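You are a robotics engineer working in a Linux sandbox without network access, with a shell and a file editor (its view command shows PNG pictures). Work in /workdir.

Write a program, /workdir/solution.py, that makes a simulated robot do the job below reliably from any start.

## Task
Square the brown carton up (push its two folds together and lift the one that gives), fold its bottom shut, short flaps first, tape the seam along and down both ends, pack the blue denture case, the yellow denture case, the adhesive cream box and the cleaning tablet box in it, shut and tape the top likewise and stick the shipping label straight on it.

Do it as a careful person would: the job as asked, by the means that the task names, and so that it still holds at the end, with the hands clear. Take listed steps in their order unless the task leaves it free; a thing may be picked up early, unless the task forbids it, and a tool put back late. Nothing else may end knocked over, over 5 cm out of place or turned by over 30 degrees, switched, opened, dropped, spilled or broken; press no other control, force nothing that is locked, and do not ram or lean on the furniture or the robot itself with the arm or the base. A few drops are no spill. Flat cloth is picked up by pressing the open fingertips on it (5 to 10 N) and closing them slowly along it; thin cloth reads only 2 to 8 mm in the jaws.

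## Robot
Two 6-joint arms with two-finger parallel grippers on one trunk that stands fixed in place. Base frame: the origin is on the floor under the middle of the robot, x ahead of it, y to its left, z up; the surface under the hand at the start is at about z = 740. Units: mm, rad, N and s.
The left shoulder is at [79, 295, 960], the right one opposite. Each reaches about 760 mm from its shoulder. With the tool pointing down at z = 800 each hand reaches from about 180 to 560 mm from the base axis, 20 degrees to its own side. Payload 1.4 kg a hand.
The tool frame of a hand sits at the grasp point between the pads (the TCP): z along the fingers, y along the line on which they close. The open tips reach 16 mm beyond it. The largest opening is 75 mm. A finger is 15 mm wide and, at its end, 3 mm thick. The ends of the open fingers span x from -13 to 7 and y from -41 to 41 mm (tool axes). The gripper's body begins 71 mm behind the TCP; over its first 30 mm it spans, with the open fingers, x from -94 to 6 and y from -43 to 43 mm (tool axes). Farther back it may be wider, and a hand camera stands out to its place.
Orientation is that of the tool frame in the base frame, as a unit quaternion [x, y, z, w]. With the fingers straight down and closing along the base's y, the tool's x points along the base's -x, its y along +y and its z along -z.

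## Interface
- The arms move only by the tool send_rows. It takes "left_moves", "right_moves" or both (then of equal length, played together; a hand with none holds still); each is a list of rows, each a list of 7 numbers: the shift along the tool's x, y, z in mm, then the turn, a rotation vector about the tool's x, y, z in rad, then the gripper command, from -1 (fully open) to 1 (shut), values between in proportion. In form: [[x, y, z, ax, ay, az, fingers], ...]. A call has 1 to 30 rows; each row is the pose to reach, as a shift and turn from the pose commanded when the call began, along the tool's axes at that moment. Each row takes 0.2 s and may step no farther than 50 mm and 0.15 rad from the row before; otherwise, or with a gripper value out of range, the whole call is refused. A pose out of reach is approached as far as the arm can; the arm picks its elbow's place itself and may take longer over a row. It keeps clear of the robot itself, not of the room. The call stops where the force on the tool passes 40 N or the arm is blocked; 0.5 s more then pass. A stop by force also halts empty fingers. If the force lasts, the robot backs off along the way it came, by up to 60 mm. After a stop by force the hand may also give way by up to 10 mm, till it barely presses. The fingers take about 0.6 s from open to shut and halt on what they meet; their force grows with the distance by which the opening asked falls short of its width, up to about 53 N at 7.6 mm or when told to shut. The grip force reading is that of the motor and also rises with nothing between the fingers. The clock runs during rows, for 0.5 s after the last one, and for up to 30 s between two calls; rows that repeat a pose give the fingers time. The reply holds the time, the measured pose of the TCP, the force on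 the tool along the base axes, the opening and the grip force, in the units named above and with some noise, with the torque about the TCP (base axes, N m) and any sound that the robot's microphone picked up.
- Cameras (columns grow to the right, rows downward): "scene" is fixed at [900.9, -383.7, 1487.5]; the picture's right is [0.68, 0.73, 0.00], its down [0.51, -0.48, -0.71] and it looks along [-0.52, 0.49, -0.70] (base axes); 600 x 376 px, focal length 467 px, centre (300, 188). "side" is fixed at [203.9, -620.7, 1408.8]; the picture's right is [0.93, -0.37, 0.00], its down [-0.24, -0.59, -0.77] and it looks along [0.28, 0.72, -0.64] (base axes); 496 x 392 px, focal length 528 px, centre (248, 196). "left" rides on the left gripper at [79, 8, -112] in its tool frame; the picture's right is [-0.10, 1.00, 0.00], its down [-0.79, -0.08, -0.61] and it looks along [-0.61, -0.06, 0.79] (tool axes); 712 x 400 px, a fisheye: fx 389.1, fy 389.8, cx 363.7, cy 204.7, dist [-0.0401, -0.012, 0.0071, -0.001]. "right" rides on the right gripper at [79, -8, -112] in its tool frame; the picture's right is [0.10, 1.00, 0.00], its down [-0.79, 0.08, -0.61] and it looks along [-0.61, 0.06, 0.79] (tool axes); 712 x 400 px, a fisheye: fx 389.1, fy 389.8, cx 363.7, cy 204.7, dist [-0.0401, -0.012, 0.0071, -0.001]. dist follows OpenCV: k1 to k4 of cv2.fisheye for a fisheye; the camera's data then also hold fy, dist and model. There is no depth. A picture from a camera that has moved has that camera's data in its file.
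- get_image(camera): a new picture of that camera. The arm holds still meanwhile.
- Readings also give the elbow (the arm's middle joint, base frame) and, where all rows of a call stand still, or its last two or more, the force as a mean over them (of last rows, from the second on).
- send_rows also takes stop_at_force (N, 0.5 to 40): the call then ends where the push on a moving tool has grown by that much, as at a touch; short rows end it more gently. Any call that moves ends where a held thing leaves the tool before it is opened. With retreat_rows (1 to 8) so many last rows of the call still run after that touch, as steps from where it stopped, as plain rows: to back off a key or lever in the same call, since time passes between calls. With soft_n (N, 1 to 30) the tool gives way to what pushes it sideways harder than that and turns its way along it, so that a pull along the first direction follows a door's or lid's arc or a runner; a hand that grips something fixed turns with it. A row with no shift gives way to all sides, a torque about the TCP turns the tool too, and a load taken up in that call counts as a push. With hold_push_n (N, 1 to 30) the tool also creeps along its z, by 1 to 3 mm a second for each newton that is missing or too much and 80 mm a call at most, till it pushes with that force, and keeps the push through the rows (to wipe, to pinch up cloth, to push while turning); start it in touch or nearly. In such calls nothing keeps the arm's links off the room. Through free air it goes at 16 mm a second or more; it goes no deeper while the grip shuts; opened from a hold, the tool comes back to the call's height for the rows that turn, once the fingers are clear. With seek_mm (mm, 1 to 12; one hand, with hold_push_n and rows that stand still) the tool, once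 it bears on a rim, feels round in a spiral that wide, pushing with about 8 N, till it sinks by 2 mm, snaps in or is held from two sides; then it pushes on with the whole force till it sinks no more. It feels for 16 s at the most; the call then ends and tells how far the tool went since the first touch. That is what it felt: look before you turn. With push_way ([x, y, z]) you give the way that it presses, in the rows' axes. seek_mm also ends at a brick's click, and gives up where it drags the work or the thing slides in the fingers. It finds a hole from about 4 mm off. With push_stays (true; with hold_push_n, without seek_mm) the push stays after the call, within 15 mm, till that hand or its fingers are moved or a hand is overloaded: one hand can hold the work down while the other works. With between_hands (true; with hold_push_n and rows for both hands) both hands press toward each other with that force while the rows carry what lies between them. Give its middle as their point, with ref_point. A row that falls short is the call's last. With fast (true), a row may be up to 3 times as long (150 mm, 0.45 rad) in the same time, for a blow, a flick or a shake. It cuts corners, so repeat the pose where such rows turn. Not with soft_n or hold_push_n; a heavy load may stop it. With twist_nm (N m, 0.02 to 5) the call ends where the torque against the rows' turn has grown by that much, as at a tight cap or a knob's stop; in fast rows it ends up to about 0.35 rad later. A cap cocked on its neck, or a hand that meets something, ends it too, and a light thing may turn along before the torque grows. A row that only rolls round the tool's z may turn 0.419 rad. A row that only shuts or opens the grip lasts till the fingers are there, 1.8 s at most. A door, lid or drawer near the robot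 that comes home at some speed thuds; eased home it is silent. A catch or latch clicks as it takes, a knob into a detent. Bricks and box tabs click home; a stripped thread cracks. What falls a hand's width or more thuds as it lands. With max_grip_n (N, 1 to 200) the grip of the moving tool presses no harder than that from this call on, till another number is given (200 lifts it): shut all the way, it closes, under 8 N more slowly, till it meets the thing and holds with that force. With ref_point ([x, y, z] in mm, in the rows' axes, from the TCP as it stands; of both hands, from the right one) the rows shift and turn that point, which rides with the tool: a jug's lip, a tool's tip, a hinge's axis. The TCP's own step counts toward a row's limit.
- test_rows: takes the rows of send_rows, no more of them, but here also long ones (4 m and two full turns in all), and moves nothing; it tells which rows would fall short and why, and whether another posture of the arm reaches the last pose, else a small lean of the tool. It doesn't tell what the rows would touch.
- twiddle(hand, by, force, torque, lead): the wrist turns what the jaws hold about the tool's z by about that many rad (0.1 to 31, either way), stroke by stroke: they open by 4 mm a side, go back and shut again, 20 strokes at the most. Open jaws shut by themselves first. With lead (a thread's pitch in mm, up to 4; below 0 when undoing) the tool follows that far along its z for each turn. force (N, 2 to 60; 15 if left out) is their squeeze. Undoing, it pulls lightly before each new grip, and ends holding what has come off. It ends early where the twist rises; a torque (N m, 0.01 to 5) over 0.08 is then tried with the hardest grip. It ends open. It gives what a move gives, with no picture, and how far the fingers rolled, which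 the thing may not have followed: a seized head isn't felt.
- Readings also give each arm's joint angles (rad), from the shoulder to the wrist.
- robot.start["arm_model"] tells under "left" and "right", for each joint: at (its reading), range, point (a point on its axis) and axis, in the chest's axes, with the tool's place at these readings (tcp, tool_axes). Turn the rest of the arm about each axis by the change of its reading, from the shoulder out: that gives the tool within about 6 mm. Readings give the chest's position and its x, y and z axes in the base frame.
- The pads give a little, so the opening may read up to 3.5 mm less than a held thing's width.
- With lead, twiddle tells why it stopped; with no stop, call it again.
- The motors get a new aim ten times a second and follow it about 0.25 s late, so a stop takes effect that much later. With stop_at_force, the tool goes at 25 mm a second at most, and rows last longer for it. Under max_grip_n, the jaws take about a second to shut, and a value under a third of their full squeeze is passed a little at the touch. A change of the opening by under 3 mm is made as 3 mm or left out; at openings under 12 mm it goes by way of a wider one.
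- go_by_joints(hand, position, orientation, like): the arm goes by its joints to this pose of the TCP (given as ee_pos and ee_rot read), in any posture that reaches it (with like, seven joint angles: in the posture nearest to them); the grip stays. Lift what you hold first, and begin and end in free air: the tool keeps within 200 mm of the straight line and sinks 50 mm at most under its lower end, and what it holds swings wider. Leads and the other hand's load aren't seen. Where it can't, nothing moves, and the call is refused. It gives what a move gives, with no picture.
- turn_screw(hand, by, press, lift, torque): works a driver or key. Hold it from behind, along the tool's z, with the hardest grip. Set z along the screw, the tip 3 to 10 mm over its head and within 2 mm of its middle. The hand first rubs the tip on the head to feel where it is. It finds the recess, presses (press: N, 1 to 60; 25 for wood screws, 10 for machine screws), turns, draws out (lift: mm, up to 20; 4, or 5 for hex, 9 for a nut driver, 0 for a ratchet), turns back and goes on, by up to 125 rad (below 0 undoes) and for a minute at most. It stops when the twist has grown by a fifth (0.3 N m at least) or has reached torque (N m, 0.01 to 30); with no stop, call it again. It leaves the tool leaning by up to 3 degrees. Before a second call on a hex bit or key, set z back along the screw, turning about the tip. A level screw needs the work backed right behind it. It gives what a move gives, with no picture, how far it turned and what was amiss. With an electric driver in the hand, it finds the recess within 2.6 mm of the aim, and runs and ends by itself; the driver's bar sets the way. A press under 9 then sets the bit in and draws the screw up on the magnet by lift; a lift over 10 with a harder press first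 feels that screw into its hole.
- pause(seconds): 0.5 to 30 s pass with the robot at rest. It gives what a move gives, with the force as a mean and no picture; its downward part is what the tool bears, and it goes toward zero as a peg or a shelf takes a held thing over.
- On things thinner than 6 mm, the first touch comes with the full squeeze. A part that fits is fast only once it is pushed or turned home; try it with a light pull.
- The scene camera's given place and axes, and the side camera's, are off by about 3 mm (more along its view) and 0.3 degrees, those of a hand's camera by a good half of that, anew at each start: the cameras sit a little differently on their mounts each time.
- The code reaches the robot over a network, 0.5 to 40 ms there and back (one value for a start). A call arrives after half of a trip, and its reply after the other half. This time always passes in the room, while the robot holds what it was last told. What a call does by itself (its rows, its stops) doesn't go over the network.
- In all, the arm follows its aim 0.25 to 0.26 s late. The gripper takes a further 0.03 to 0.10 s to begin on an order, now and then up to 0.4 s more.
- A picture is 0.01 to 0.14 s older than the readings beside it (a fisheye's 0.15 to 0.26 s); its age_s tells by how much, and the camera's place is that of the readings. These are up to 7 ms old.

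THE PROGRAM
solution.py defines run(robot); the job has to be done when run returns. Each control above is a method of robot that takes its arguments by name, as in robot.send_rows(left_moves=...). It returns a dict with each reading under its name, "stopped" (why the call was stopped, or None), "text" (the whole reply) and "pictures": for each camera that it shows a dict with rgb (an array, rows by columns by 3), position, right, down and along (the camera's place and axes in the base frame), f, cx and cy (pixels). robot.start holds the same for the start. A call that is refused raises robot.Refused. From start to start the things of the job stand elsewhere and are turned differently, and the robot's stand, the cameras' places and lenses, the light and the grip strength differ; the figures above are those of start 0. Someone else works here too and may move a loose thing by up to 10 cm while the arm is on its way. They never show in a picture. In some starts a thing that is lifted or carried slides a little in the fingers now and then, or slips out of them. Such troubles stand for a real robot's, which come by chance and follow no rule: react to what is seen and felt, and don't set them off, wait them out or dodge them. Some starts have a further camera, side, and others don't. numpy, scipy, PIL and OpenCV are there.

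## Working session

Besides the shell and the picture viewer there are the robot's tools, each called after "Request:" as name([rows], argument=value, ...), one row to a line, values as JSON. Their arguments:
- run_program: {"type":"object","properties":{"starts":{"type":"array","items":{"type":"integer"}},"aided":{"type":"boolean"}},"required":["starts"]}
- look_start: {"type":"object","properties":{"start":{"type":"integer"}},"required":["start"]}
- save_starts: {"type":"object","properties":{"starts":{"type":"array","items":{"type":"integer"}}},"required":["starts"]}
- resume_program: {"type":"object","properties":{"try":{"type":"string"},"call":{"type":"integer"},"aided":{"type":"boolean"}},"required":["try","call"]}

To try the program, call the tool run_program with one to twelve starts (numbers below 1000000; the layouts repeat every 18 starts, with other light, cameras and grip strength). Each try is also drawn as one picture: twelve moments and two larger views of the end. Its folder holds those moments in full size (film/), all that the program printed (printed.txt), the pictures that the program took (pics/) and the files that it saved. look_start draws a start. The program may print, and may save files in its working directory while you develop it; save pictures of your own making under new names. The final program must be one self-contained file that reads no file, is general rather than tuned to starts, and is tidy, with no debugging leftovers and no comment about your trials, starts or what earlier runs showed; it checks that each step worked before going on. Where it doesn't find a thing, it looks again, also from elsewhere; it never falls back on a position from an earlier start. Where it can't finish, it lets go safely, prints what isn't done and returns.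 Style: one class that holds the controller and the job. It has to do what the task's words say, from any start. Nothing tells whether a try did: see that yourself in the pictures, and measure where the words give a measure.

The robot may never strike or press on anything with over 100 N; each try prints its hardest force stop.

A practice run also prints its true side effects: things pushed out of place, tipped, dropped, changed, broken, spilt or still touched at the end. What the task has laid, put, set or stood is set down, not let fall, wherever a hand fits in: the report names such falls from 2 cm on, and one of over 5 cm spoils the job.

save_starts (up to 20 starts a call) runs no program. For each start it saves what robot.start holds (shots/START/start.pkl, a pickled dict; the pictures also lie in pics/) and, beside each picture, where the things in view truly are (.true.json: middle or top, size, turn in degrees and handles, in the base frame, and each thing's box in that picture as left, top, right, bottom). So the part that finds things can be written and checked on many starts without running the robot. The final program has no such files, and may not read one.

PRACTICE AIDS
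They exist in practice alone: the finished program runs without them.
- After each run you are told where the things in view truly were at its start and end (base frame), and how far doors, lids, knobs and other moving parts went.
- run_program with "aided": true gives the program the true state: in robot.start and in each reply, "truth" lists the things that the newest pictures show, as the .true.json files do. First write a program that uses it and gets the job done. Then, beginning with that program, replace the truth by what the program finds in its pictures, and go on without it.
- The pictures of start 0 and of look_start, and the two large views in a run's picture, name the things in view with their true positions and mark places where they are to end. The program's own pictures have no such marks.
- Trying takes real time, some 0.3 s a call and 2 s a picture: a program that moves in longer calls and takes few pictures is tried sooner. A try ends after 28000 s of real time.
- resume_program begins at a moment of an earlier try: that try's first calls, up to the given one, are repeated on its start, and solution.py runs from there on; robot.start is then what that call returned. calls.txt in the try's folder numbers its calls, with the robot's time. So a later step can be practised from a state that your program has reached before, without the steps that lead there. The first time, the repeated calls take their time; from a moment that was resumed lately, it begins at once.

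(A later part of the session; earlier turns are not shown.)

```bash
cd /workdir && cat f/00_head.py f/05_things.py
```

```text
"""Builds a flat carton, packs it, tapes it shut and labels it, with two soft arms.

Lengths are in mm, angles in degrees, forces in N. A pose is a pair of a place and axes, a box is a pose with half sizes.
The geometry takes any leading dimensions, so that whole paths, and many candidates for them, are worked out at once.
"""
import contextlib
import itertools

import cv2
import numpy as np
from scipy import ndimage
from scipy.spatial.transform import Rotation

rad, deg = np.radians, np.degrees
EX, EY, EZ = EYE = np.eye(3)
HANDS = ("left", "right")
SIDE = {"left": 1.0, "right": -1.0}
OTHER = {"left": "right", "right": "left"}
TABLE = 740.0

JOINT_LOW = np.array([-148, -88, 2, -88, 2, -118.0])
JOINT_HIGH = np.array([173, 118, 175, 88, 178, 118.0])
STIFFNESS = rad([80, 80, 80, 10, 10, 10])  # N m for each degree
MOST_TORQUE = np.array([5, 6, 5, 2.5, 2.5, 1.2])

# An arm's error: six joint offsets, its shift, its pitch, the wrist's softness, and its camera's shift and turn.
USUAL_ERROR = np.array([0, 0.6, 0, 1.0, 0, 0, 1, 0, 2, -0.8, 0.9, 0, 0, 0, 0, 0, 0])
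ERROR_SPREAD = np.array([0.4, 0.4, 0.4, 2.5, 2, 2.5, 2, 4, 1.5, 0.3, 0.2, 1.7, 1.7, 1.7, 0.17, 0.17, 0.17])

# Spheres (x, y, z, radius) in the tool's axes; a finger's y counts from its pad.
FINGER = np.array([(-3, 1.5, 14, 2), (5, 1.5, 14, 2), (-10, 3, 4, 3), (4, 3, 4, 3), (-19, 4, -6, 4), (3, 4, -6, 4), (-27, 6, -18, 6),
                   (1, 6, -18, 6), (-35, 8, -30, 8), (-1, 8, -30, 8), (-43, 14, -50, 14), (-7, 14, -50, 14), (-84, 14, -63, 12)])
PALM = np.array([(x, y, -77, 12) for x in (-83, -44, -5) for y in (-32, 0, 32)] + [(-44, 0, z, 31) for z in (-108, -132, -156, -180)]
                + [(x, 0, x / 7 - 134, 9) for x in range(-12, 70, 11)] + [(86, 0, -126, 21)])
TIP_SPHERES = 8
TIP, HEEL = np.array([0, 0, 16.0]), np.array([-5, 0, 16.0])
TRUNK = [(np.array(box[:3]), EYE, np.array(box[3:])) for box in (
    (0, 0, 825, 190, 440, 37), (0, 0, 1200, 40, 40, 400), (60, 300, 940, 52, 52, 85), (60, -300, 940, 52, 52, 85))]


def vec(*parts):
    return np.stack(np.broadcast_arrays(*parts), -1).astype(float)


def size(v):
    return np.linalg.norm(v, axis=-1)


def unit(v):
    return v / size(v)[..., None]


def times(amount, v):
    return np.asarray(amount)[..., None] * v


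def sin(angle):
    return np.sin(rad(angle))


def cos(angle):
    return np.cos(rad(angle))


def heading(v):
    return deg(np.arctan2(v[..., 1], v[..., 0]))


def wrap(angle, period=360):
    return (angle + period / 2) % period - period / 2


def turn(axis, angle):
    skew, angle = np.cross(EYE, np.asarray(axis)[..., None, :]), np.asarray(angle)[..., None, None]
    return EYE + sin(angle) * skew + (1 - cos(angle)) * (skew @ skew)


def spin(v):
    """The turn about v by its length."""
    return turn(v / (size(v)[..., None] + 1e-12), size(v))


def spun(axes):
    return deg(Rotation.from_matrix(axes.reshape(-1, 3, 3)).as_rotvec()).reshape(axes.shape[:-1])


def back(axes):
    return np.swapaxes(axes, -1, -2)


def apply(axes, v):
    return (axes @ np.asarray(v, float)[..., None])[..., 0]


def frame(z, y):
    z, y = np.broadcast_arrays(unit(z), y)
    y = unit(y - times((y * z).sum(-1), z))
    return np.stack([np.cross(y, z), y, z], -1)


def leaning(x, y, roll):
    """The tool pointing down, rolled about the vertical and then leant toward x and y."""
    return spin(vec(y, np.negative(x), 0)) @ turn(EZ, roll) @ frame(-EZ, EY)


def within(outer, inner):
    """A pose or box given in the axes of another pose."""
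    return (outer[0] + apply(outer[1], inner[0]), outer[1] @ inner[1], *inner[2:])


def inverse(pose):
    return -apply(back(pose[1]), pose[0]), back(pose[1])


def shifted(pose, by):
    return (pose[0] + by, *pose[1:])


def grown(box, by):
    return box[0], box[1], box[2] + by


def withdrawn(pose, by):
    """The tool drawn back along its fingers."""
    return pose[0] - times(by, pose[1][..., 2]), pose[1]


def tool_at(point, axes, spot=TIP):
    """The pose at which that spot of the tool lies on the point."""
    return point - apply(axes, spot), axes


def rows(path):
    """The path with as many places as axes, and at least one row."""
    shape = np.broadcast_shapes(path[0].shape[:-1], path[1].shape[:-2], (1,))
    return np.broadcast_to(path[0], shape + (3,)), np.broadcast_to(path[1], shape + (3, 3))


def row(path, index):
    places, axes = rows(path)
    return places[..., index, :], axes[..., index, :, :]


def joined(*paths):
    paths = [rows(path) for path in paths]
    lead = np.broadcast_shapes(*(path[0].shape[:-2] for path in paths))
    return tuple(np.concatenate([np.broadcast_to(path[k], lead + path[k].shape[-2 - k:]) for path in paths], -2 - k) for k in (0, 1))


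def least(*values):
    return np.min(np.broadcast_arrays(*values), 0)


def chain(hand, q):
    """The tool's pose, the axes behind joint 4, and the places of shoulder, elbow, joint 4 and wrist."""
    side = SIDE[hand]
    base = turn(EZ, -side * q[..., 0])
    points = [vec(60, 300 * side, 960) + 20 * base[..., 0]]
    for k, link in enumerate(((0, 0, 264), (-60, 0, 245), (0, 0, 74))):
        axes = base @ turn(EY, q[..., 1:k + 2].sum(-1))
        points.append(points[-1] + apply(axes, link))
    tool = axes @ turn(EX, side * (90 - q[..., 4])) @ turn(EZ, -side * q[..., 5])
    return (points[-1] + apply(tool, (44, 0, 166.3)), tool), axes, points


def solve(hand, pose):
    """The joint angles for a pose, and how much farther the arm could stretch."""
    side, forearm, crook = SIDE[hand], np.hypot(245, 60), deg(np.arctan2(60, 245))
    wrist = pose[0] - apply(pose[1], (44, 0, 166.3)) - vec(60, 300 * side, 960)
    axes = turn(EZ, -heading(wrist)) @ pose[1]
    lean, swing = (heading(axes[..., ::-2, 2]) + 30) % 360 - 30, deg(np.arcsin(np.clip(-axes[..., 1, 2], -1, 1)))
    roll = heading((turn(EX, -swing) @ turn(EY, -lean) @ axes)[..., 0])
    reach = vec(wrist[..., 2] - 74 * cos(lean), size(wrist[..., :2]) - 20 - 74 * sin(lean))
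    bend = deg(np.arccos(np.clip((size(reach) ** 2 - 264 ** 2 - forearm ** 2) / (2 * 264 * forearm), -1, 1)))
    upper = heading(reach) - heading(vec(264 + forearm * cos(bend), forearm * sin(bend)))
    q = vec(-side * heading(wrist), upper, bend + crook, lean - upper - bend - crook, 90 - side * swing, -side * roll)
    return q, 264 + forearm - size(reach)


def jacobian(hand, q, spot):
    """For each joint, how a spot of the tool shifts (m) and turns for each rad."""
    tool, axes, (shoulder, elbow, fourth, wrist) = chain(hand, q)
    side, point = SIDE[hand], tool[0] + apply(tool[1], spot)
    joints = [(-side * EZ, vec(60, 300 * side, 0)), (axes[..., 1], shoulder), (axes[..., 1], elbow), (axes[..., 1], fourth),
              (-side * axes[..., 0], wrist), (-side * tool[1][..., 2], wrist)]
    return np.stack([np.concatenate(np.broadcast_arrays(np.cross(axis, point - at) / 1000, axis), -1) for axis, at in joints], -2)


def burden(q):
    """The torques of the arm's own weight."""
    lean, swing = q[..., 1:4].sum(-1), q[..., 4] - 90
    wrist = sin(lean) * (0.69 + 0.62 * cos(swing))
    elbow = wrist + 4.5 * sin(q[..., 1] + q[..., 2] - 14)
    return vec(0, elbow + 7.2 * sin(q[..., 1]), elbow, wrist, 0.62 * sin(swing) * cos(lean), 0)


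def friction(q, torque):
    """The joints' friction while they exert that torque besides bearing the arm."""
    return (0.38, 0.35, 0.3, 0.06, 0.06, 0.07) + abs(burden(q) - torque) * (0, 0.1, 0.1, 0.04, 0.12, 0)


def sag(q, error):
    """How far the links stand from where the motors read, by their offsets and their weight."""
    torque = burden(q)
    return error[:6] + np.where(np.arange(6) < 3, 0.03 * torque, error[10] * (0.37 * torque + 0.12 * np.tanh(torque / 0.05)))


def mounting(error):
    pivot, axes = vec(60, 0, 960), turn(EY, error[9])
    return pivot + error[6:9] - axes @ pivot, axes


def true_pose(hand, q, error):
    return within(mounting(error), chain(hand, q + sag(q, error))[0])


def arm_error(hand, home, shares=0):
    """The error that is off the usual one by those shares of its spread. Its shift counts at the tool, in the home posture."""
    error = USUAL_ERROR + ERROR_SPREAD * shares
    error[6:9] += error[6:9] + chain(hand, home)[0][0] - true_pose(hand, home, error)[0]
    return error


def motor_angles(hand, pose, error):
    """What the motors read at a true pose, and the margin to the nearest limit."""
    q, spare = solve(hand, within(inverse(mounting(error)), pose))
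    q = q - sag(q - error[:6], error)
    return q, np.minimum(np.minimum(q - JOINT_LOW, JOINT_HIGH - q).min(-1), spare / 2)


def box_gap(spheres, box):
    """For each pose and sphere, its distance from the box."""
    local = np.abs((spheres[0] - np.asarray(box[0])[..., None, :]) @ box[1]) - box[2]
    return size(np.maximum(local, 0)) + np.minimum(local.max(-1), 0) - spheres[1]


def sphere_gap(one, other):
    square = (one[0] ** 2).sum(-1)[..., None] + (other[0] ** 2).sum(-1)[..., None, :] - 2 * one[0] @ back(other[0])
    return (np.sqrt(np.maximum(square, 0)) - one[1][:, None] - other[1]).min((-1, -2))


def all_of(spheres):
    """The spheres of a whole path as one set."""
    return spheres[0].reshape(1, -1, 3), np.resize(spheres[1], spheres[0].size // 3)


def search(score, *bounds, rounds=8, crowd=96, rival=-np.inf):
    """The parameters within the bounds that score highest, and that score; it gives up when far behind a rival score.
    score gets a column of values for each parameter."""
    low, high = np.array(bounds, float).T
    chance = np.random.default_rng(0)
    tried = chance.uniform(low, high, (4 * crowd, len(low)))
    scores, bests = score(*tried.T[..., None]), []
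    for done in range(3 * rounds):
        bests.append(scores.max())
        if bests[-1] < rival - 110 / (done + 1) or done >= rounds and bests[-1] < bests[-4:][0] + 0.4:
            break
        top = np.argsort(-scores)[:crowd // 6]
        tried, scores = tried[top], scores[top]
        parents = tried[chance.integers(len(top), size=crowd) ** 2 // len(top)]
        spread = (0.7 * tried.std(0) + 0.02 * (high - low)) * chance.uniform(0.1, 1, (crowd, 1))
        new = np.clip(parents + spread * chance.normal(size=parents.shape), low, high)
        tried, scores = np.vstack([tried, new]), np.r_[scores, score(*new.T[..., None])]
    return tried[scores.argmax()], scores.max()


FACINGS = (0, 90, 180, 270)


def hinge(facing, angle):
    """The hinge of the upper flap on the wall that faces that way, folded in by the angle: x out of the flap, z to its rim."""
    return within((0, turn(EZ, facing)), (vec(70, 0, 48) if facing % 180 else vec(95, 0, 44.5), turn(EY, np.negative(angle))))


def flap(carton, facing, angle):
    return within(within(carton, hinge(facing, angle)), (vec(0, 0, 35), EYE, vec(1.75, 95 if facing % 180 else 67, 35)))


def on_flap(carton, facing, angle, along, out):
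    return within(within(carton, hinge(facing, angle)), (vec(3, along, out), EYE))[0]


def flap_grip(carton, facing, angle, slant, along, out=52, side=-1):
    """The jaws round a flap, the fingers slanting along its hinge. side tells which way round they are."""
    return within(within(carton, hinge(facing, angle)), (vec(0, along, out), frame(vec(0, sin(slant), -cos(slant)), times(np.sign(side), EX))))


def holder_skew(carton):
    """How far the right hand, holding the seam shut, turns from square across it to suit its wrist."""
    (x, y, z), yaw = np.moveaxis(carton[0], -1, 0), heading(carton[1][..., 0])
    return np.clip(np.clip(yaw, 4 + y / 11, 151 - 0.16 * x - 0.07 * z - ((y - 70) / 42) ** 2) - yaw, -10, 20)


def across_seam(carton, along, out=0, up=0, lean=38):
    """The right hand's fingers lying across the seam, or drawn out from there. They roll a little where the wrist is at its limit."""
    heel, axes = within(within(carton, level(along, 0, holder_skew(carton), 46)), (vec(0, 16 - out, up), frame(vec(0, sin(lean), -cos(lean)), EX)))
    excess = np.clip(solve("right", tool_at(heel, axes))[0][..., 5] - 107, 0, lean / 2 - 11)
    return tool_at(heel, axes @ turn(EZ, -excess), HEEL)


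def body(carton, above=48):
    """The standing carton's box from the table up to that height over its middle."""
    below = carton[0][..., 2].max() - TABLE
    return within(carton, (vec(0, 0, (above - below) / 2), EYE, vec(97, 72, (above + below) / 2)))


# The tape gun's axes: x toward its roller, y toward its roll, z up as it lies.
ROLLER = vec(142, -47, 0)
GUN_WEIGHT = 4.7
GUN_SPHERES = np.array([(x, -15, 0, 18) for x in (-140, -112, -84, -56)] + [(35, 12, 0, 56), (-20, -15, -10, 22), (95, -30, -22, 12), (125, -25, 0, 14)]
                       + [(142, -47, z, 13) for z in (-17, 0, 17)])
DROOPED_ROLLER = np.array([(120, -25, -60, 14), (132, -47, -75, 13)])

# The roller's way over the carton: along, up, the gun's slope, and its push along and up.
SEAM = {"near end": [(-135, 70, 82, 0, 0), (-122, 12, 82, 0, 0), (-111, 12, 82, 0, 0), (-110, 12, 82, 4.5, 0), (-110, 42, 88, 4.5, 0)],
        "near top": [(-111, 42, 88, 0, 0), (-118, 48, 88, 0, 0), (-112, 73, 88, 0, 0), (-86, 73, 88, 0, 0), (-84, 64, 88, 0, 0), (-84, 63, 88, 0, -5), (-40, 63, 85, 0, -5)],
        "top": [(86, 63, 42, 0, -6), (86, 64, 42, 0, 0)],
        "far end": [(97, 71, 40, 0, 0), (121, 64, 36, 0, 0), (121, 40, 36, 0, 0), (111, 38, 36, 0, 0), (110, 38, 36, -4.5, 0), (110, 12, 36, -4.5, 0)],
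        "cut": [(112, 12, 62, -4, 0)]}


def gun_grip(facing):
    """The jaws round the gun's handle, with the hand's camera toward the roller (1) or away from it (-1)."""
    return vec(-52 + 8 * facing, -16.5, -7), frame(-EZ, -facing * EY)


def gun_on(carton, along, up, slope, swing):
    """The gun with its roller at that place in the plane of the seam. Toward the ends it is swung out of that plane, to ease the arm."""
    return within(carton, tool_at(vec(along, 0, up), turn(EZ, swing * along / 110) @ frame(EY, vec(-sin(slope), 0, cos(slope))), ROLLER))


GOODS = {"blue denture case": vec(78, 58, 36), "yellow denture case": vec(78, 58, 36), "cleaning tablet box": vec(70, 45, 34),
         "adhesive cream box": vec(105, 30, 24)}
# Where each lies in the carton: along, across, the height under it, its turn, and its play lengthwise.
SLOTS = dict(zip(GOODS, ((53, 0, -42, 90, 20), (-28, -29, -42, 0, 5), (-28, 34, -42, 0, 5), (-17, 0, -6, 90, 5))))
LOOSE_GRIP = (26, 62, 16, 26)
SPREAD = -15
CORNERS = vec(*np.meshgrid((-1, 1), (-1, 1), (-1, 1), indexing="ij")).reshape(8, 3)
BULKS = {None: np.zeros((0, 4)), "gun": np.vstack([GUN_SPHERES, DROOPED_ROLLER]),
         **{name: np.c_[CORNERS * (whole / 2 - 8), np.full(8, 12)] for name, whole in GOODS.items()}}


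def spheres_at(path, spheres):
    return path[0][..., None, :] + spheres[:, :3] @ back(path[1]), spheres[:, 3]


def walls(carton):
    """The open carton's sides and flaps."""
    return [box for facing in FACINGS for box in (
        within(within(carton, hinge(facing, 0)), (vec(1, 0, -48), EYE, vec(2, 97 if facing % 180 else 72, 48))), flap(carton, facing, SPREAD * (facing % 180 > 0)))]


def resting(place, axes, half):
    """A tilted box with its lowest corner at the place's height."""
    return place + times(apply(np.abs(axes), half)[..., 2], EZ), axes


def label_grip(label, pitch, yaw, side, back=0):
    """The jaws above and below the label's near end. The label's x points to its far end."""
    return within(label, tool_at(vec(-41 - back, 0, 0), turn(EY, pitch) @ turn(EZ, yaw) @ frame(EX, times(np.sign(side), EZ))))


# What stands round the work, in the axes of the bench: the room's wall, its door's lever and the leaflet on its easel.
FURNITURE = {"wall": (vec(0, 898, 400), EYE, vec(2000, 500, 1000)), "lever": (vec(-355, 385, 281), EYE, vec(80, 28, 18)),
             "leaflet": within((vec(329, 75, 133), turn(EY, 35)), (vec(100, 0, 0), EYE, vec(108, 216, 168)))}
BENCH_EDGE = -165
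# The edges of the bench and of the mat on it: their ends, and the direction across them.
BENCH_RIMS = [(np.linspace(*ends, 30), across) for *ends, across in (
    ((-165, -410, 0), (-165, -10, 0), EX), ((-165, 0, 0), (-165, 400, 0), EX), ((-160, -420, 0), (440, -420, 0), EY),
    ((-160, 405, 0), (340, 405, 0), EY), ((447, -410, 0), (447, -140, 0), EX))]


def level(x, y, yaw, z=TABLE):
    return vec(x, y, z), turn(EZ, yaw)


def placing(pose):
    return vec(*pose[0][:2], heading(pose[1][:, 0]))


def apart(one, other):
    """How far two poses differ, in mm and degrees together."""
    return np.hypot(size(one[0] - other[0]), 2 * size(spun(one[1] @ back(other[1]))))


def between(first, last, share):
    return first[0] + times(share, last[0] - first[0]), spin(times(share, spun(last[1] @ back(first[1])))) @ first[1]


def outline(path, half, count=5):
    """Points along the edges of a box that goes along the path."""
    points = np.array([point for point in itertools.product(np.linspace(-1, 1, count), repeat=3) if sorted(np.abs(point))[1] == 1])
    return spheres_at(rows(path), np.c_[points * half, np.zeros(len(points))])


def clearance(spheres, boxes):
    return least(*(box_gap(spheres, box).min((-1, -2)) for box in boxes))


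def panels(carton, shear=0, upper=(0, 0, 0, 0), lower=(0, 0, 0, 0)):
    """The walls and flaps of a carton that is out of square by the shear, with the flaps folded in by those angles."""
    boxes = []
    for facing, *angles in zip(FACINGS, upper, lower):
        long = facing % 180 > 0
        wall = within(carton, (turn(EZ, facing + shear * long)[..., 0] * (70 if long else 95), turn(EZ, facing + shear * (not long))))
        boxes.append(within(wall, (vec(1.75, 0, 0), EYE, vec(1.75, 95 if long else 70, 48))))
        for end, angle in zip((1, -1), angles):
            crease = within(wall, (vec(0, 0, end * (48 if long else 44.5)), turn(EY, -end * np.asarray(angle))))
            boxes.append(within(crease, (vec(1.75, 0, 35 * end), EYE, vec(1.75, 95 if long else 64, 35))))
    return boxes


def lying(flat, angle):
    """The carton on a long wall, with its bottom toward the robot, opened by the angle from where it lay flat."""
    return within(flat, (vec(0, 70 - 70 * cos(angle), 3.5 + 70 * sin(angle)), frame(-EX, EZ)))


def flat_under(x, y, yaw, angle=2):
    """Where the carton lay flat, from where its middle is."""
    return within(level(x, y, yaw), (vec(0, 70 * cos(angle) - 70, 0), EYE))


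def flat_panels(x, y, yaw, angle=2):
    return panels(lying(flat_under(x, y, yaw, angle), angle), angle - 90)


# For squaring: the corner of each hand that lies in its fold, and the jaws' opening.
FOLD_SPOT = {"left": vec(7, -3, 16), "right": vec(7, -13, 16)}
FOLD_JAWS = {"left": 0, "right": 26}


def at_fold(flat, hand, along, lean, angle=2, slide=0, out=0, up=0):
    """The hand at its fold, or that far out of it and over it, when the carton has opened by the angle."""
    if hand == "left":
        point, lean = vec(along, 165 - slide + out + 0 * angle, 3.2 + up), (lean[0], lean[1] - least(slide / 6, 20))
    else:
        point = vec(along, -25 - 140 * cos(angle) - slide - out, 4.4 + 140 * sin(angle) + up)
    return within(flat, tool_at(point, turn(EX, lean[1]) @ leaning(lean[0], 0, 0), FOLD_SPOT[hand]))


# The boxes that bear each thing's colour, and the height at which it lies.
CASE = [(np.zeros(3), EYE, vec(*half, 18)) for half in ((39, 19), (35.5, 25.5), (29, 29))]
SHAPES = {"gun": ([(vec(x, -16.5, 0), EYE, vec(16.2, 10.3, 15.5)) for x in (-137, -104.5, -72, -39.5)]
                  + [(vec(35, 9.5, 25), turn(EZ, yaw), vec(34, 14, 1)) for yaw in (0, 45, 90, 135)], 29),
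          "tape": ([(ROLLER - 6 * EX, EYE, vec(16, 9, 24))], 29), "label": ([(np.zeros(3), EYE, vec(57, 38, 0.3))], 75),
          "blue denture case": (CASE, 18), "yellow denture case": (CASE, 18),
          "cleaning tablet box": ([(np.zeros(3), EYE, vec(35, 22.5, 17))], 17), "adhesive cream box": ([(11.5 * EZ, EYE, vec(52.5, 15, 0.5))], 12)}
# The boxes that the arms keep clear of. The label's first is its feeder.
HULLS = {"gun": [(vec(-87, -16, 0), EYE, vec(67, 12, 18)), (vec(35, 10, 0), EYE, vec(53, 53, 29)), (vec(115, -35, 0), EYE, vec(40, 25, 29))],
         "label": [(vec(26, 0, -37), EYE, vec(59, 60, 38)), *SHAPES["label"][0]], **{name: [(np.zeros(3), EYE, whole / 2)] for name, whole in GOODS.items()}}


def shape(name, pose):
    return [within(pose, box) for box in SHAPES[name][0]]
```

```bash
cd /workdir && cat f/20_arm.py
```

```text
class Packer:
    """The controller of both arms, and the job."""

    def __init__(self, robot):
        self.robot, self.now = robot, robot.start
        self.home = {hand: self.angles(hand) for hand in HANDS}
        self.error = {hand: arm_error(hand, self.home[hand]) for hand in HANDS}
        self.sent = {hand: self.reading(hand) for hand in HANDS}
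        self.goal = {hand: self.pose(hand) for hand in HANDS}
        self.opening = {hand: min(self.now[hand + "_opening"], 75) for hand in HANDS}
        self.bias = {hand: np.zeros(6) for hand in HANDS}
        self.drag = {hand: np.zeros(6) for hand in HANDS}
        self.push = {hand: (np.zeros(3), TIP) for hand in HANDS}
        self.rub = {hand: np.zeros(3) for hand in HANDS}
        self.held, self.seat, self.carried, self.weight = {}, {}, {}, {}
        self.mount = {hand: within(inverse(chain(hand, self.home[hand])[0]), camera_pose(self.now["pictures"][hand])) for hand in HANDS}
        self.offset = {camera: np.zeros(3) for camera in self.now["pictures"] if camera not in HANDS}
        self.grey, self.at, self.things, self.load, self.heard = {}, {}, {}, {}, ""
        self.upper, self.lower, self.shear, self.maybe = np.zeros(4), np.zeros(4), -88, []
        self.bench = self.station = level(420, 110, 0)
        self.gun_home = None
        for hand in HANDS:
            self.hold(hand, None)

    # The arms

    def call(self, name, **arguments):
        self.now = {**self.now, **getattr(self.robot, name)(**arguments)}
        self.heard += "".join(line for line in self.now["text"].splitlines() if line.startswith("heard"))
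        self.noted(name, arguments)  #DEV

    def reading(self, hand):
        return vec(*self.now[hand + "_ee_pos"]), Rotation.from_quat(self.now[hand + "_ee_rot"]).as_matrix()

    def angles(self, hand):
        return deg(np.delete(self.now[hand + "_joint angles"], 2))

    def lag(self, hand):
        return solve(hand, self.sent[hand])[0] - self.angles(hand)

    def link_angles(self, hand):
        """The motors' angles, less what the gears give under the load."""
        lag = self.lag(hand)
        return self.angles(hand) - 0.04 * lag - vec(0.12, 0, 0, 0, 0, 0) * np.tanh(10 * lag)

    def pose(self, hand):
        return true_pose(hand, self.link_angles(hand), self.error[hand])

    def point(self, hand, spot=TIP):
        return within(self.pose(hand), (spot, EYE))[0]

    def behind(self, hand):
        return size(self.pose(hand)[0] - self.goal[hand][0])

    def torque(self, hand, q, load):
        return apply(jacobian(hand, q, load[1])[..., :3], load[0])

    def resume(self, hand):
        """Makes the pose where the hand stands its command again."""
        place, axes = self.sent[hand] = self.reading(hand)
        try:
            self.call("go_by_joints", hand=hand, position=place.tolist(), orientation=Rotation.from_matrix(axes).as_quat().tolist())
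        except self.robot.Refused:
            pass
        self.goal[hand], self.bias[hand] = self.pose(hand), np.zeros(6)

    def send(self, paths, **options):
        """Plays the paths' rows, each led by as much as friction and loads hold the arm back."""
        commands = {}
        for hand, path in paths.items():
            q = motor_angles(hand, joined(self.goal[hand], path), self.error[hand])[0]
            drags = []
            for change in np.diff(q, axis=0):
                self.drag[hand] = np.clip(self.drag[hand] + change / 0.2, -1, 1)
                drags.append(self.drag[hand])
            before = solve(hand, self.sent[hand])[0]
            loads = self.weight[hand], (self.push[hand][0] + self.rub[hand], self.push[hand][1])
            torque = sum(self.torque(hand, q, load) for load in loads)
            lead = self.bias[hand] + (torque + 0.75 * friction(q, torque) * (drags[:1] + drags)) / STIFFNESS
            lead += times(np.linspace(1, 0, len(q)) ** 2, before - q[0] - lead[0])
            commands[hand], self.goal[hand] = np.clip(q + lead, JOINT_LOW + 0.3, JOINT_HIGH - 0.3), row(path, -1)
        poses = [chain(hand, q)[0] for hand, q in commands.items()]
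        strides = np.max([np.maximum(size(np.diff(p, axis=0)) / 45, size(spun(back(R[:-1]) @ R[1:])) / 8) for p, R in poses], 0)
        marks = np.concatenate([k + np.arange(1, n + 1) / n for k, n in enumerate(strides.astype(int) + 1)])
        for part in np.array_split(marks, -(-len(marks) // 30)):
            moves = {}
            for hand, q in commands.items():
                path = chain(hand, vec(*(np.interp(part, np.arange(len(q)), joint) for joint in q.T)))[0]
                place, axes = within(inverse(self.sent[hand]), path)
                moves[hand + "_moves"] = np.c_[place, rad(spun(axes)), np.full(len(part), 1 - self.opening[hand] / 37.5)].tolist()
                self.sent[hand] = row(path, -1)
            self.call("send_rows", **moves, **options)
            if self.now["stopped"] or "out of reach" in self.now["text"]:
                let_go = "left the tool" in self.now["text"]
                for hand in HANDS if self.now["stopped"] else paths:
                    self.resume(hand)
                reached = sum(size(rows(path)[0] - self.goal[hand][0]) for hand, path in paths.items()).argmin()
                return let_go and self.send({hand: row(path, slice(reached, None)) for hand, path in paths.items()}, **options)
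        return True

    def spaced(self, paths, step):
        """The paths from the hands' goals on, with equal numbers of rows at most one step apart."""
        count = max(len(rows(path)[0]) for path in paths.values())
        ways = {hand: joined(self.goal[hand], row(path, np.minimum(np.arange(count), len(rows(path)[0]) - 1))) for hand, path in paths.items()}
        legs = {hand: (np.diff(p, axis=0), spun(R[1:] @ back(R[:-1]))) for hand, (p, R) in ways.items()}
        steps = np.max([np.maximum(size(shift) / step, size(swing) / min(step / 2.5, 7)) for shift, swing in legs.values()], 0).astype(int) + 1
        leg, share = np.repeat(np.arange(count), steps), np.concatenate([np.arange(1, n + 1) / n for n in steps])
        return {hand: (p[leg] + times(share, legs[hand][0][leg]), spin(times(share, legs[hand][1][leg])) @ R[leg]) for hand, (p, R) in ways.items()}

    def move(self, step=15, **paths):
        return self.send(self.spaced(paths, step))

    def correct(self, hand):
        """Leads the arm on by what it still lacks of its goal; while it pushes, only by a force across the push."""
        q, (force, spot) = self.link_angles(hand), self.push[hand]
        lack = motor_angles(hand, self.goal[hand], self.error[hand])[0] - q
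        if force.any():
            motion, plane = jacobian(hand, q, spot)[:, :3], np.linalg.svd(force[None])[2][1:]
            motion = motion @ plane.T
            rub = plane @ self.rub[hand] + 0.7 * np.linalg.solve(motion.T @ (motion / STIFFNESS[:, None]), lack @ motion)
            self.rub[hand] = rub @ plane / max(1, size(rub) / 12)
        else:
            torque = STIFFNESS * (self.bias[hand] + 0.8 * lack)
            self.bias[hand] = torque / max(1, *np.abs(torque / MOST_TORQUE)) / STIFFNESS

    def settle(self, *hands, rounds=2):
        for _ in range(rounds):
            for hand in hands:
                self.correct(hand)
            self.send({hand: self.goal[hand] for hand in hands})

    def follow(self, step=8, **paths):
        """Goes along the paths row by row, and corrects the arms after each. It ends where one is held back."""
        paths = self.spaced(paths, step)
        for k in range(len(next(iter(paths.values()))[0])):
            if not self.send({hand: row(path, k) for hand, path in paths.items()}) or max(map(self.behind, paths)) > 25:
                say("BLOCKED", self.calls, *map(self.behind, paths))  #DEV
                if getattr(self, "strict", 0) and "truth" in self.now and type(self.robot).__name__ != "Fake": self.show("", "lr"); self.peek(); raise SystemError("blocked")  #DEV
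                return False
            for hand in paths:
                self.correct(hand)
        return True

    def press(self, hand, force, spot=TIP):
        self.push[hand], self.rub[hand] = (np.array(force, float), spot), self.rub[hand] * np.any(force)

    def relax(self, *hands):
        for hand in hands:
            self.push[hand], self.rub[hand], self.bias[hand] = (np.zeros(3), TIP), np.zeros(3), np.zeros(6)

    def give_way(self, hand, most):
        """Takes the command back to the hand, if something holds that back by more than the most."""
        if self.behind(hand) > most:
            say("GIVEWAY", self.calls, self.behind(hand))  #DEV
            self.move(**{hand: self.pose(hand)})

    def jaws(self, hand, opening, **options):
        self.opening[hand] = opening
        self.send({hand: row(self.goal[hand], [0] * 5)}, **options)
        return self.now[hand + "_opening"]

    def hold(self, hand, name, seat=(np.zeros(3), EYE)):
        """Notes what the hand carries, and how that sits in it."""
        self.held[hand], self.seat[hand], self.things[name] = name, seat, []
        self.carried[hand] = np.c_[spheres_at(seat, BULKS[name])]
        self.weight[hand] = GUN_WEIGHT * (name == "gun") * EZ, within(seat, (18 * EX, EYE))[0]

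    def grips(self, hand):
        return self.now[hand + "_opening"] > 12

    def holding(self, hand, path):
        """The tool's path that takes what it carries along that path."""
        return within(path, inverse(self.seat[hand]))

    def lay(self, hand, pose):
        """Sets what the hand carries down on the table."""
        name, grip = self.held[hand], self.holding(hand, pose)
        self.travel(hand, shifted(grip, 70 * EZ))
        self.follow(15, **{hand: shifted(grip, times(vec(62, 4), EZ))})
        self.hold(hand, None)
        self.relax(hand)
        self.move(5, **{hand: grip})
        self.jaws(hand, min(self.now[hand + "_opening"] + 34, 75), max_grip_n=200)
        self.move(**{hand: withdrawn(grip, 70)})
        self.put(name, pose)

    # Keeping clear

    def spheres(self, hand, path, opening=0, laden=True):
        """Spheres that cover the arm and its load along a path, the fingertips first, and its margin to the limits."""
        path = rows(path)
        q, margin = motor_angles(hand, path, self.error[hand])
        finger = FINGER + (0, opening / 2, 0, 0)
        tool = np.vstack([np.stack([finger, finger * (1, -1, 1, 1)], 1).reshape(-1, 4), PALM] + [self.carried[hand]] * laden)
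        _, axes, (shoulder, elbow, fourth, wrist) = chain(hand, q + self.error[hand][:6])
        forearm = -230 * (axes @ turn(EY, -q[..., 3]))[..., 2]
        arm = [(wrist - 62 * axes[..., 0], 42), ((wrist + fourth) / 2 - 45 * axes[..., 0], 30), (elbow, 56), (0.4 * shoulder + 0.6 * elbow, 38)]
        arm += [(fourth + share * forearm, 43) for share in np.linspace(0, 1, 5)]
        links = np.stack([centre for centre, _ in arm], -2) + self.error[hand][6:9]
        centres = np.concatenate([path[0][..., None, :] + tool[:, :3] @ back(path[1]), links], -2)
        return centres, np.r_[tool[:, 3], [radius for _, radius in arm]], margin

    def standing(self, hand):
        return self.spheres(hand, self.goal[hand], self.opening[hand])

    def room(self, *without):
        return TRUNK + [box for name, boxes in self.things.items() if name not in without for box in boxes]

    def put(self, name, pose):
        self.at[name], self.things[name] = pose, [within(pose, box) for box in HULLS[name]]

    def put_carton(self, pose, upper=None):
        """Notes where the carton is, and how the flaps at the end that its z points to stand."""
        self.upper = self.upper if upper is None else vec(*upper)
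        below = 48 + 70 * cos(self.lower.min())
        bulk = vec(0, 0, 24 - below / 2), EYE, vec(97 + 70 * abs(sin(self.shear)), 3 + 70 * cos(self.shear), 24 + below / 2)
        self.at["carton"], self.things["carton"] = pose, [within(pose, bulk), *panels(pose, self.shear, self.upper)[1::3]]

    def gaps(self, spheres, boxes, arms=(), table=TABLE):
        """For each pose, the least distance from the limits, the table, the boxes and other arms."""
        return least(2.5 * spheres[2] - 5, (spheres[0][..., 2] - spheres[1]).min(-1) - table,
                     *(box_gap(spheres, box).min(-1) for box in boxes), *(sphere_gap(spheres, arm) - 6 for arm in arms))

    def slant_gaps(self, spheres, *boxes):
        """The same for boxes that the fingertips touch: near the tips, a small distance counts for more."""
        share = np.clip(size(spheres[0] - spheres[0][..., :4, :].mean(-2, keepdims=True)) / 150, 0.05, 1)
        return least(*((box_gap(spheres, box) / share)[..., TIP_SPHERES:].min(-1) for box in boxes))

    def plan_pair(self, arm, *bounds):
        """For each hand, the parameters at which arm gives it the best score, with its spheres clear of the other's."""
        ways, others = {}, []
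        for hand in HANDS * 2:
            def score(*way):
                spheres, own = arm(hand, *way)
                return own + least(30, *(sphere_gap(spheres, other).min(-1) for other in others)) - 30

            ways[hand], best = search(score, *bounds, crowd=64)
            others = [arm(hand, *ways[hand][:, None, None])[0]]
            say("pair", hand, ways[hand], best)  #DEV
        return ways

    def travel(self, hand, pose, opening=None, tries=2):
        """Goes through free air, along a curve of the joints that keeps clear of everything."""
        opening = self.opening[hand] if opening is None else opening
        boxes, other = self.room(), [self.standing(OTHER[hand])]
        first, last = motor_angles(hand, joined(self.goal[hand], pose), self.error[hand])[0]

        def curve(bulge, count=int(24 + abs(last - first).max() / 6)):
            t, bulge = np.linspace(0, 1, count)[:, None], vec(*bulge)
            q = first + (last - first) * t + 3 * t * (1 - t) * ((1 - t) * bulge[..., :6] + t * bulge[..., 6:])
            return true_pose(hand, np.clip(q, JOINT_LOW, JOINT_HIGH), self.error[hand])

        def score(*bulge):
            path = curve(bulge)
            gaps = self.gaps(self.spheres(hand, path, max(opening, self.opening[hand])), boxes, other)
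            run = np.cumsum(size(np.diff(path[0], axis=-2, prepend=path[0][..., :1, :])), -1)
            wanted = least(35, gaps[..., :1] + run / 4, gaps[..., -1:] + (run[..., -1:] - run) / 4)
            return ((gaps - wanted) * 50 / (wanted.clip(5) + 15)).min(-1) - np.abs(vec(*bulge)).sum((-1, -2)) / 25 - run[..., -1] / 100

        bulge, best = np.zeros(12), score(*np.zeros((12, 1, 1)))[0]
        for reach in (20, 45, 80):
            if best < -9 - reach / 10:
                bulge, best = max((bulge, best), search(score, *[(-reach, reach)] * 12, crowd=48, rounds=10), key=lambda found: found[1])
        G = self.gaps(self.spheres(hand, curve(bulge, 61), opening), boxes, other); say("travel", hand, round(best), vec(G[0], G.min(), G[-1]).round()) if best < -30 or G[-1] < -3 or G.min() < min(G[0], G[-1], 15) - 3 else 0  #DEV
        if best < -100 or self.gaps(self.spheres(hand, pose, opening), boxes, other) < -25:
            raise RuntimeError(f"the {hand} arm finds no way")
        self.relax(hand)
        self.opening[hand] = opening
        path = curve(bulge, 201)
        pace = (self.gaps(self.spheres(hand, path, opening), boxes, other)[1:] / 35).clip(0.35, 1)
        spent = np.cumsum(np.maximum(size(np.diff(path[0], axis=0)) / 28, size(spun(path[1][1:] @ back(path[1][:-1]))) / 6) / pace + 0.015)
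        marks = np.searchsorted(spent, np.linspace(0, spent[-1], int(spent[-1]) + 1)[1:]) + 1
        self.send({hand: row(path, marks)})
        self.give_way(hand, 45)
        if apart(self.goal[hand], pose) > 30:
            if tries == 1:
                raise RuntimeError(f"the {hand} arm is stopped on its way")
            self.travel(hand, pose, tries=tries - 1)

    def travel_both(self, poses, opening):
        first = max(HANDS, key=lambda hand: sphere_gap(self.spheres(hand, poses[hand], opening), self.standing(OTHER[hand])).min())
        self.make_way(first, poses[first])
        for hand in first, OTHER[first]:
            self.travel(hand, poses[hand], opening)

    def make_way(self, hand, path, *avoid):
        """Takes the other hand aside if it is near this one's path, the way there, or those spheres."""
        ends = motor_angles(hand, joined(self.goal[hand], row(path, 0)), self.error[hand])[0]
        avoid = *avoid, self.spheres(hand, joined(true_pose(hand, np.linspace(*ends, 5)[2:4], self.error[hand]), path), 45)
        if min(sphere_gap(all_of(spheres), self.standing(OTHER[hand])).min() for spheres in avoid) < 58:
            self.watch(OTHER[hand], self.at["carton"][0], *avoid, far=450)
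```

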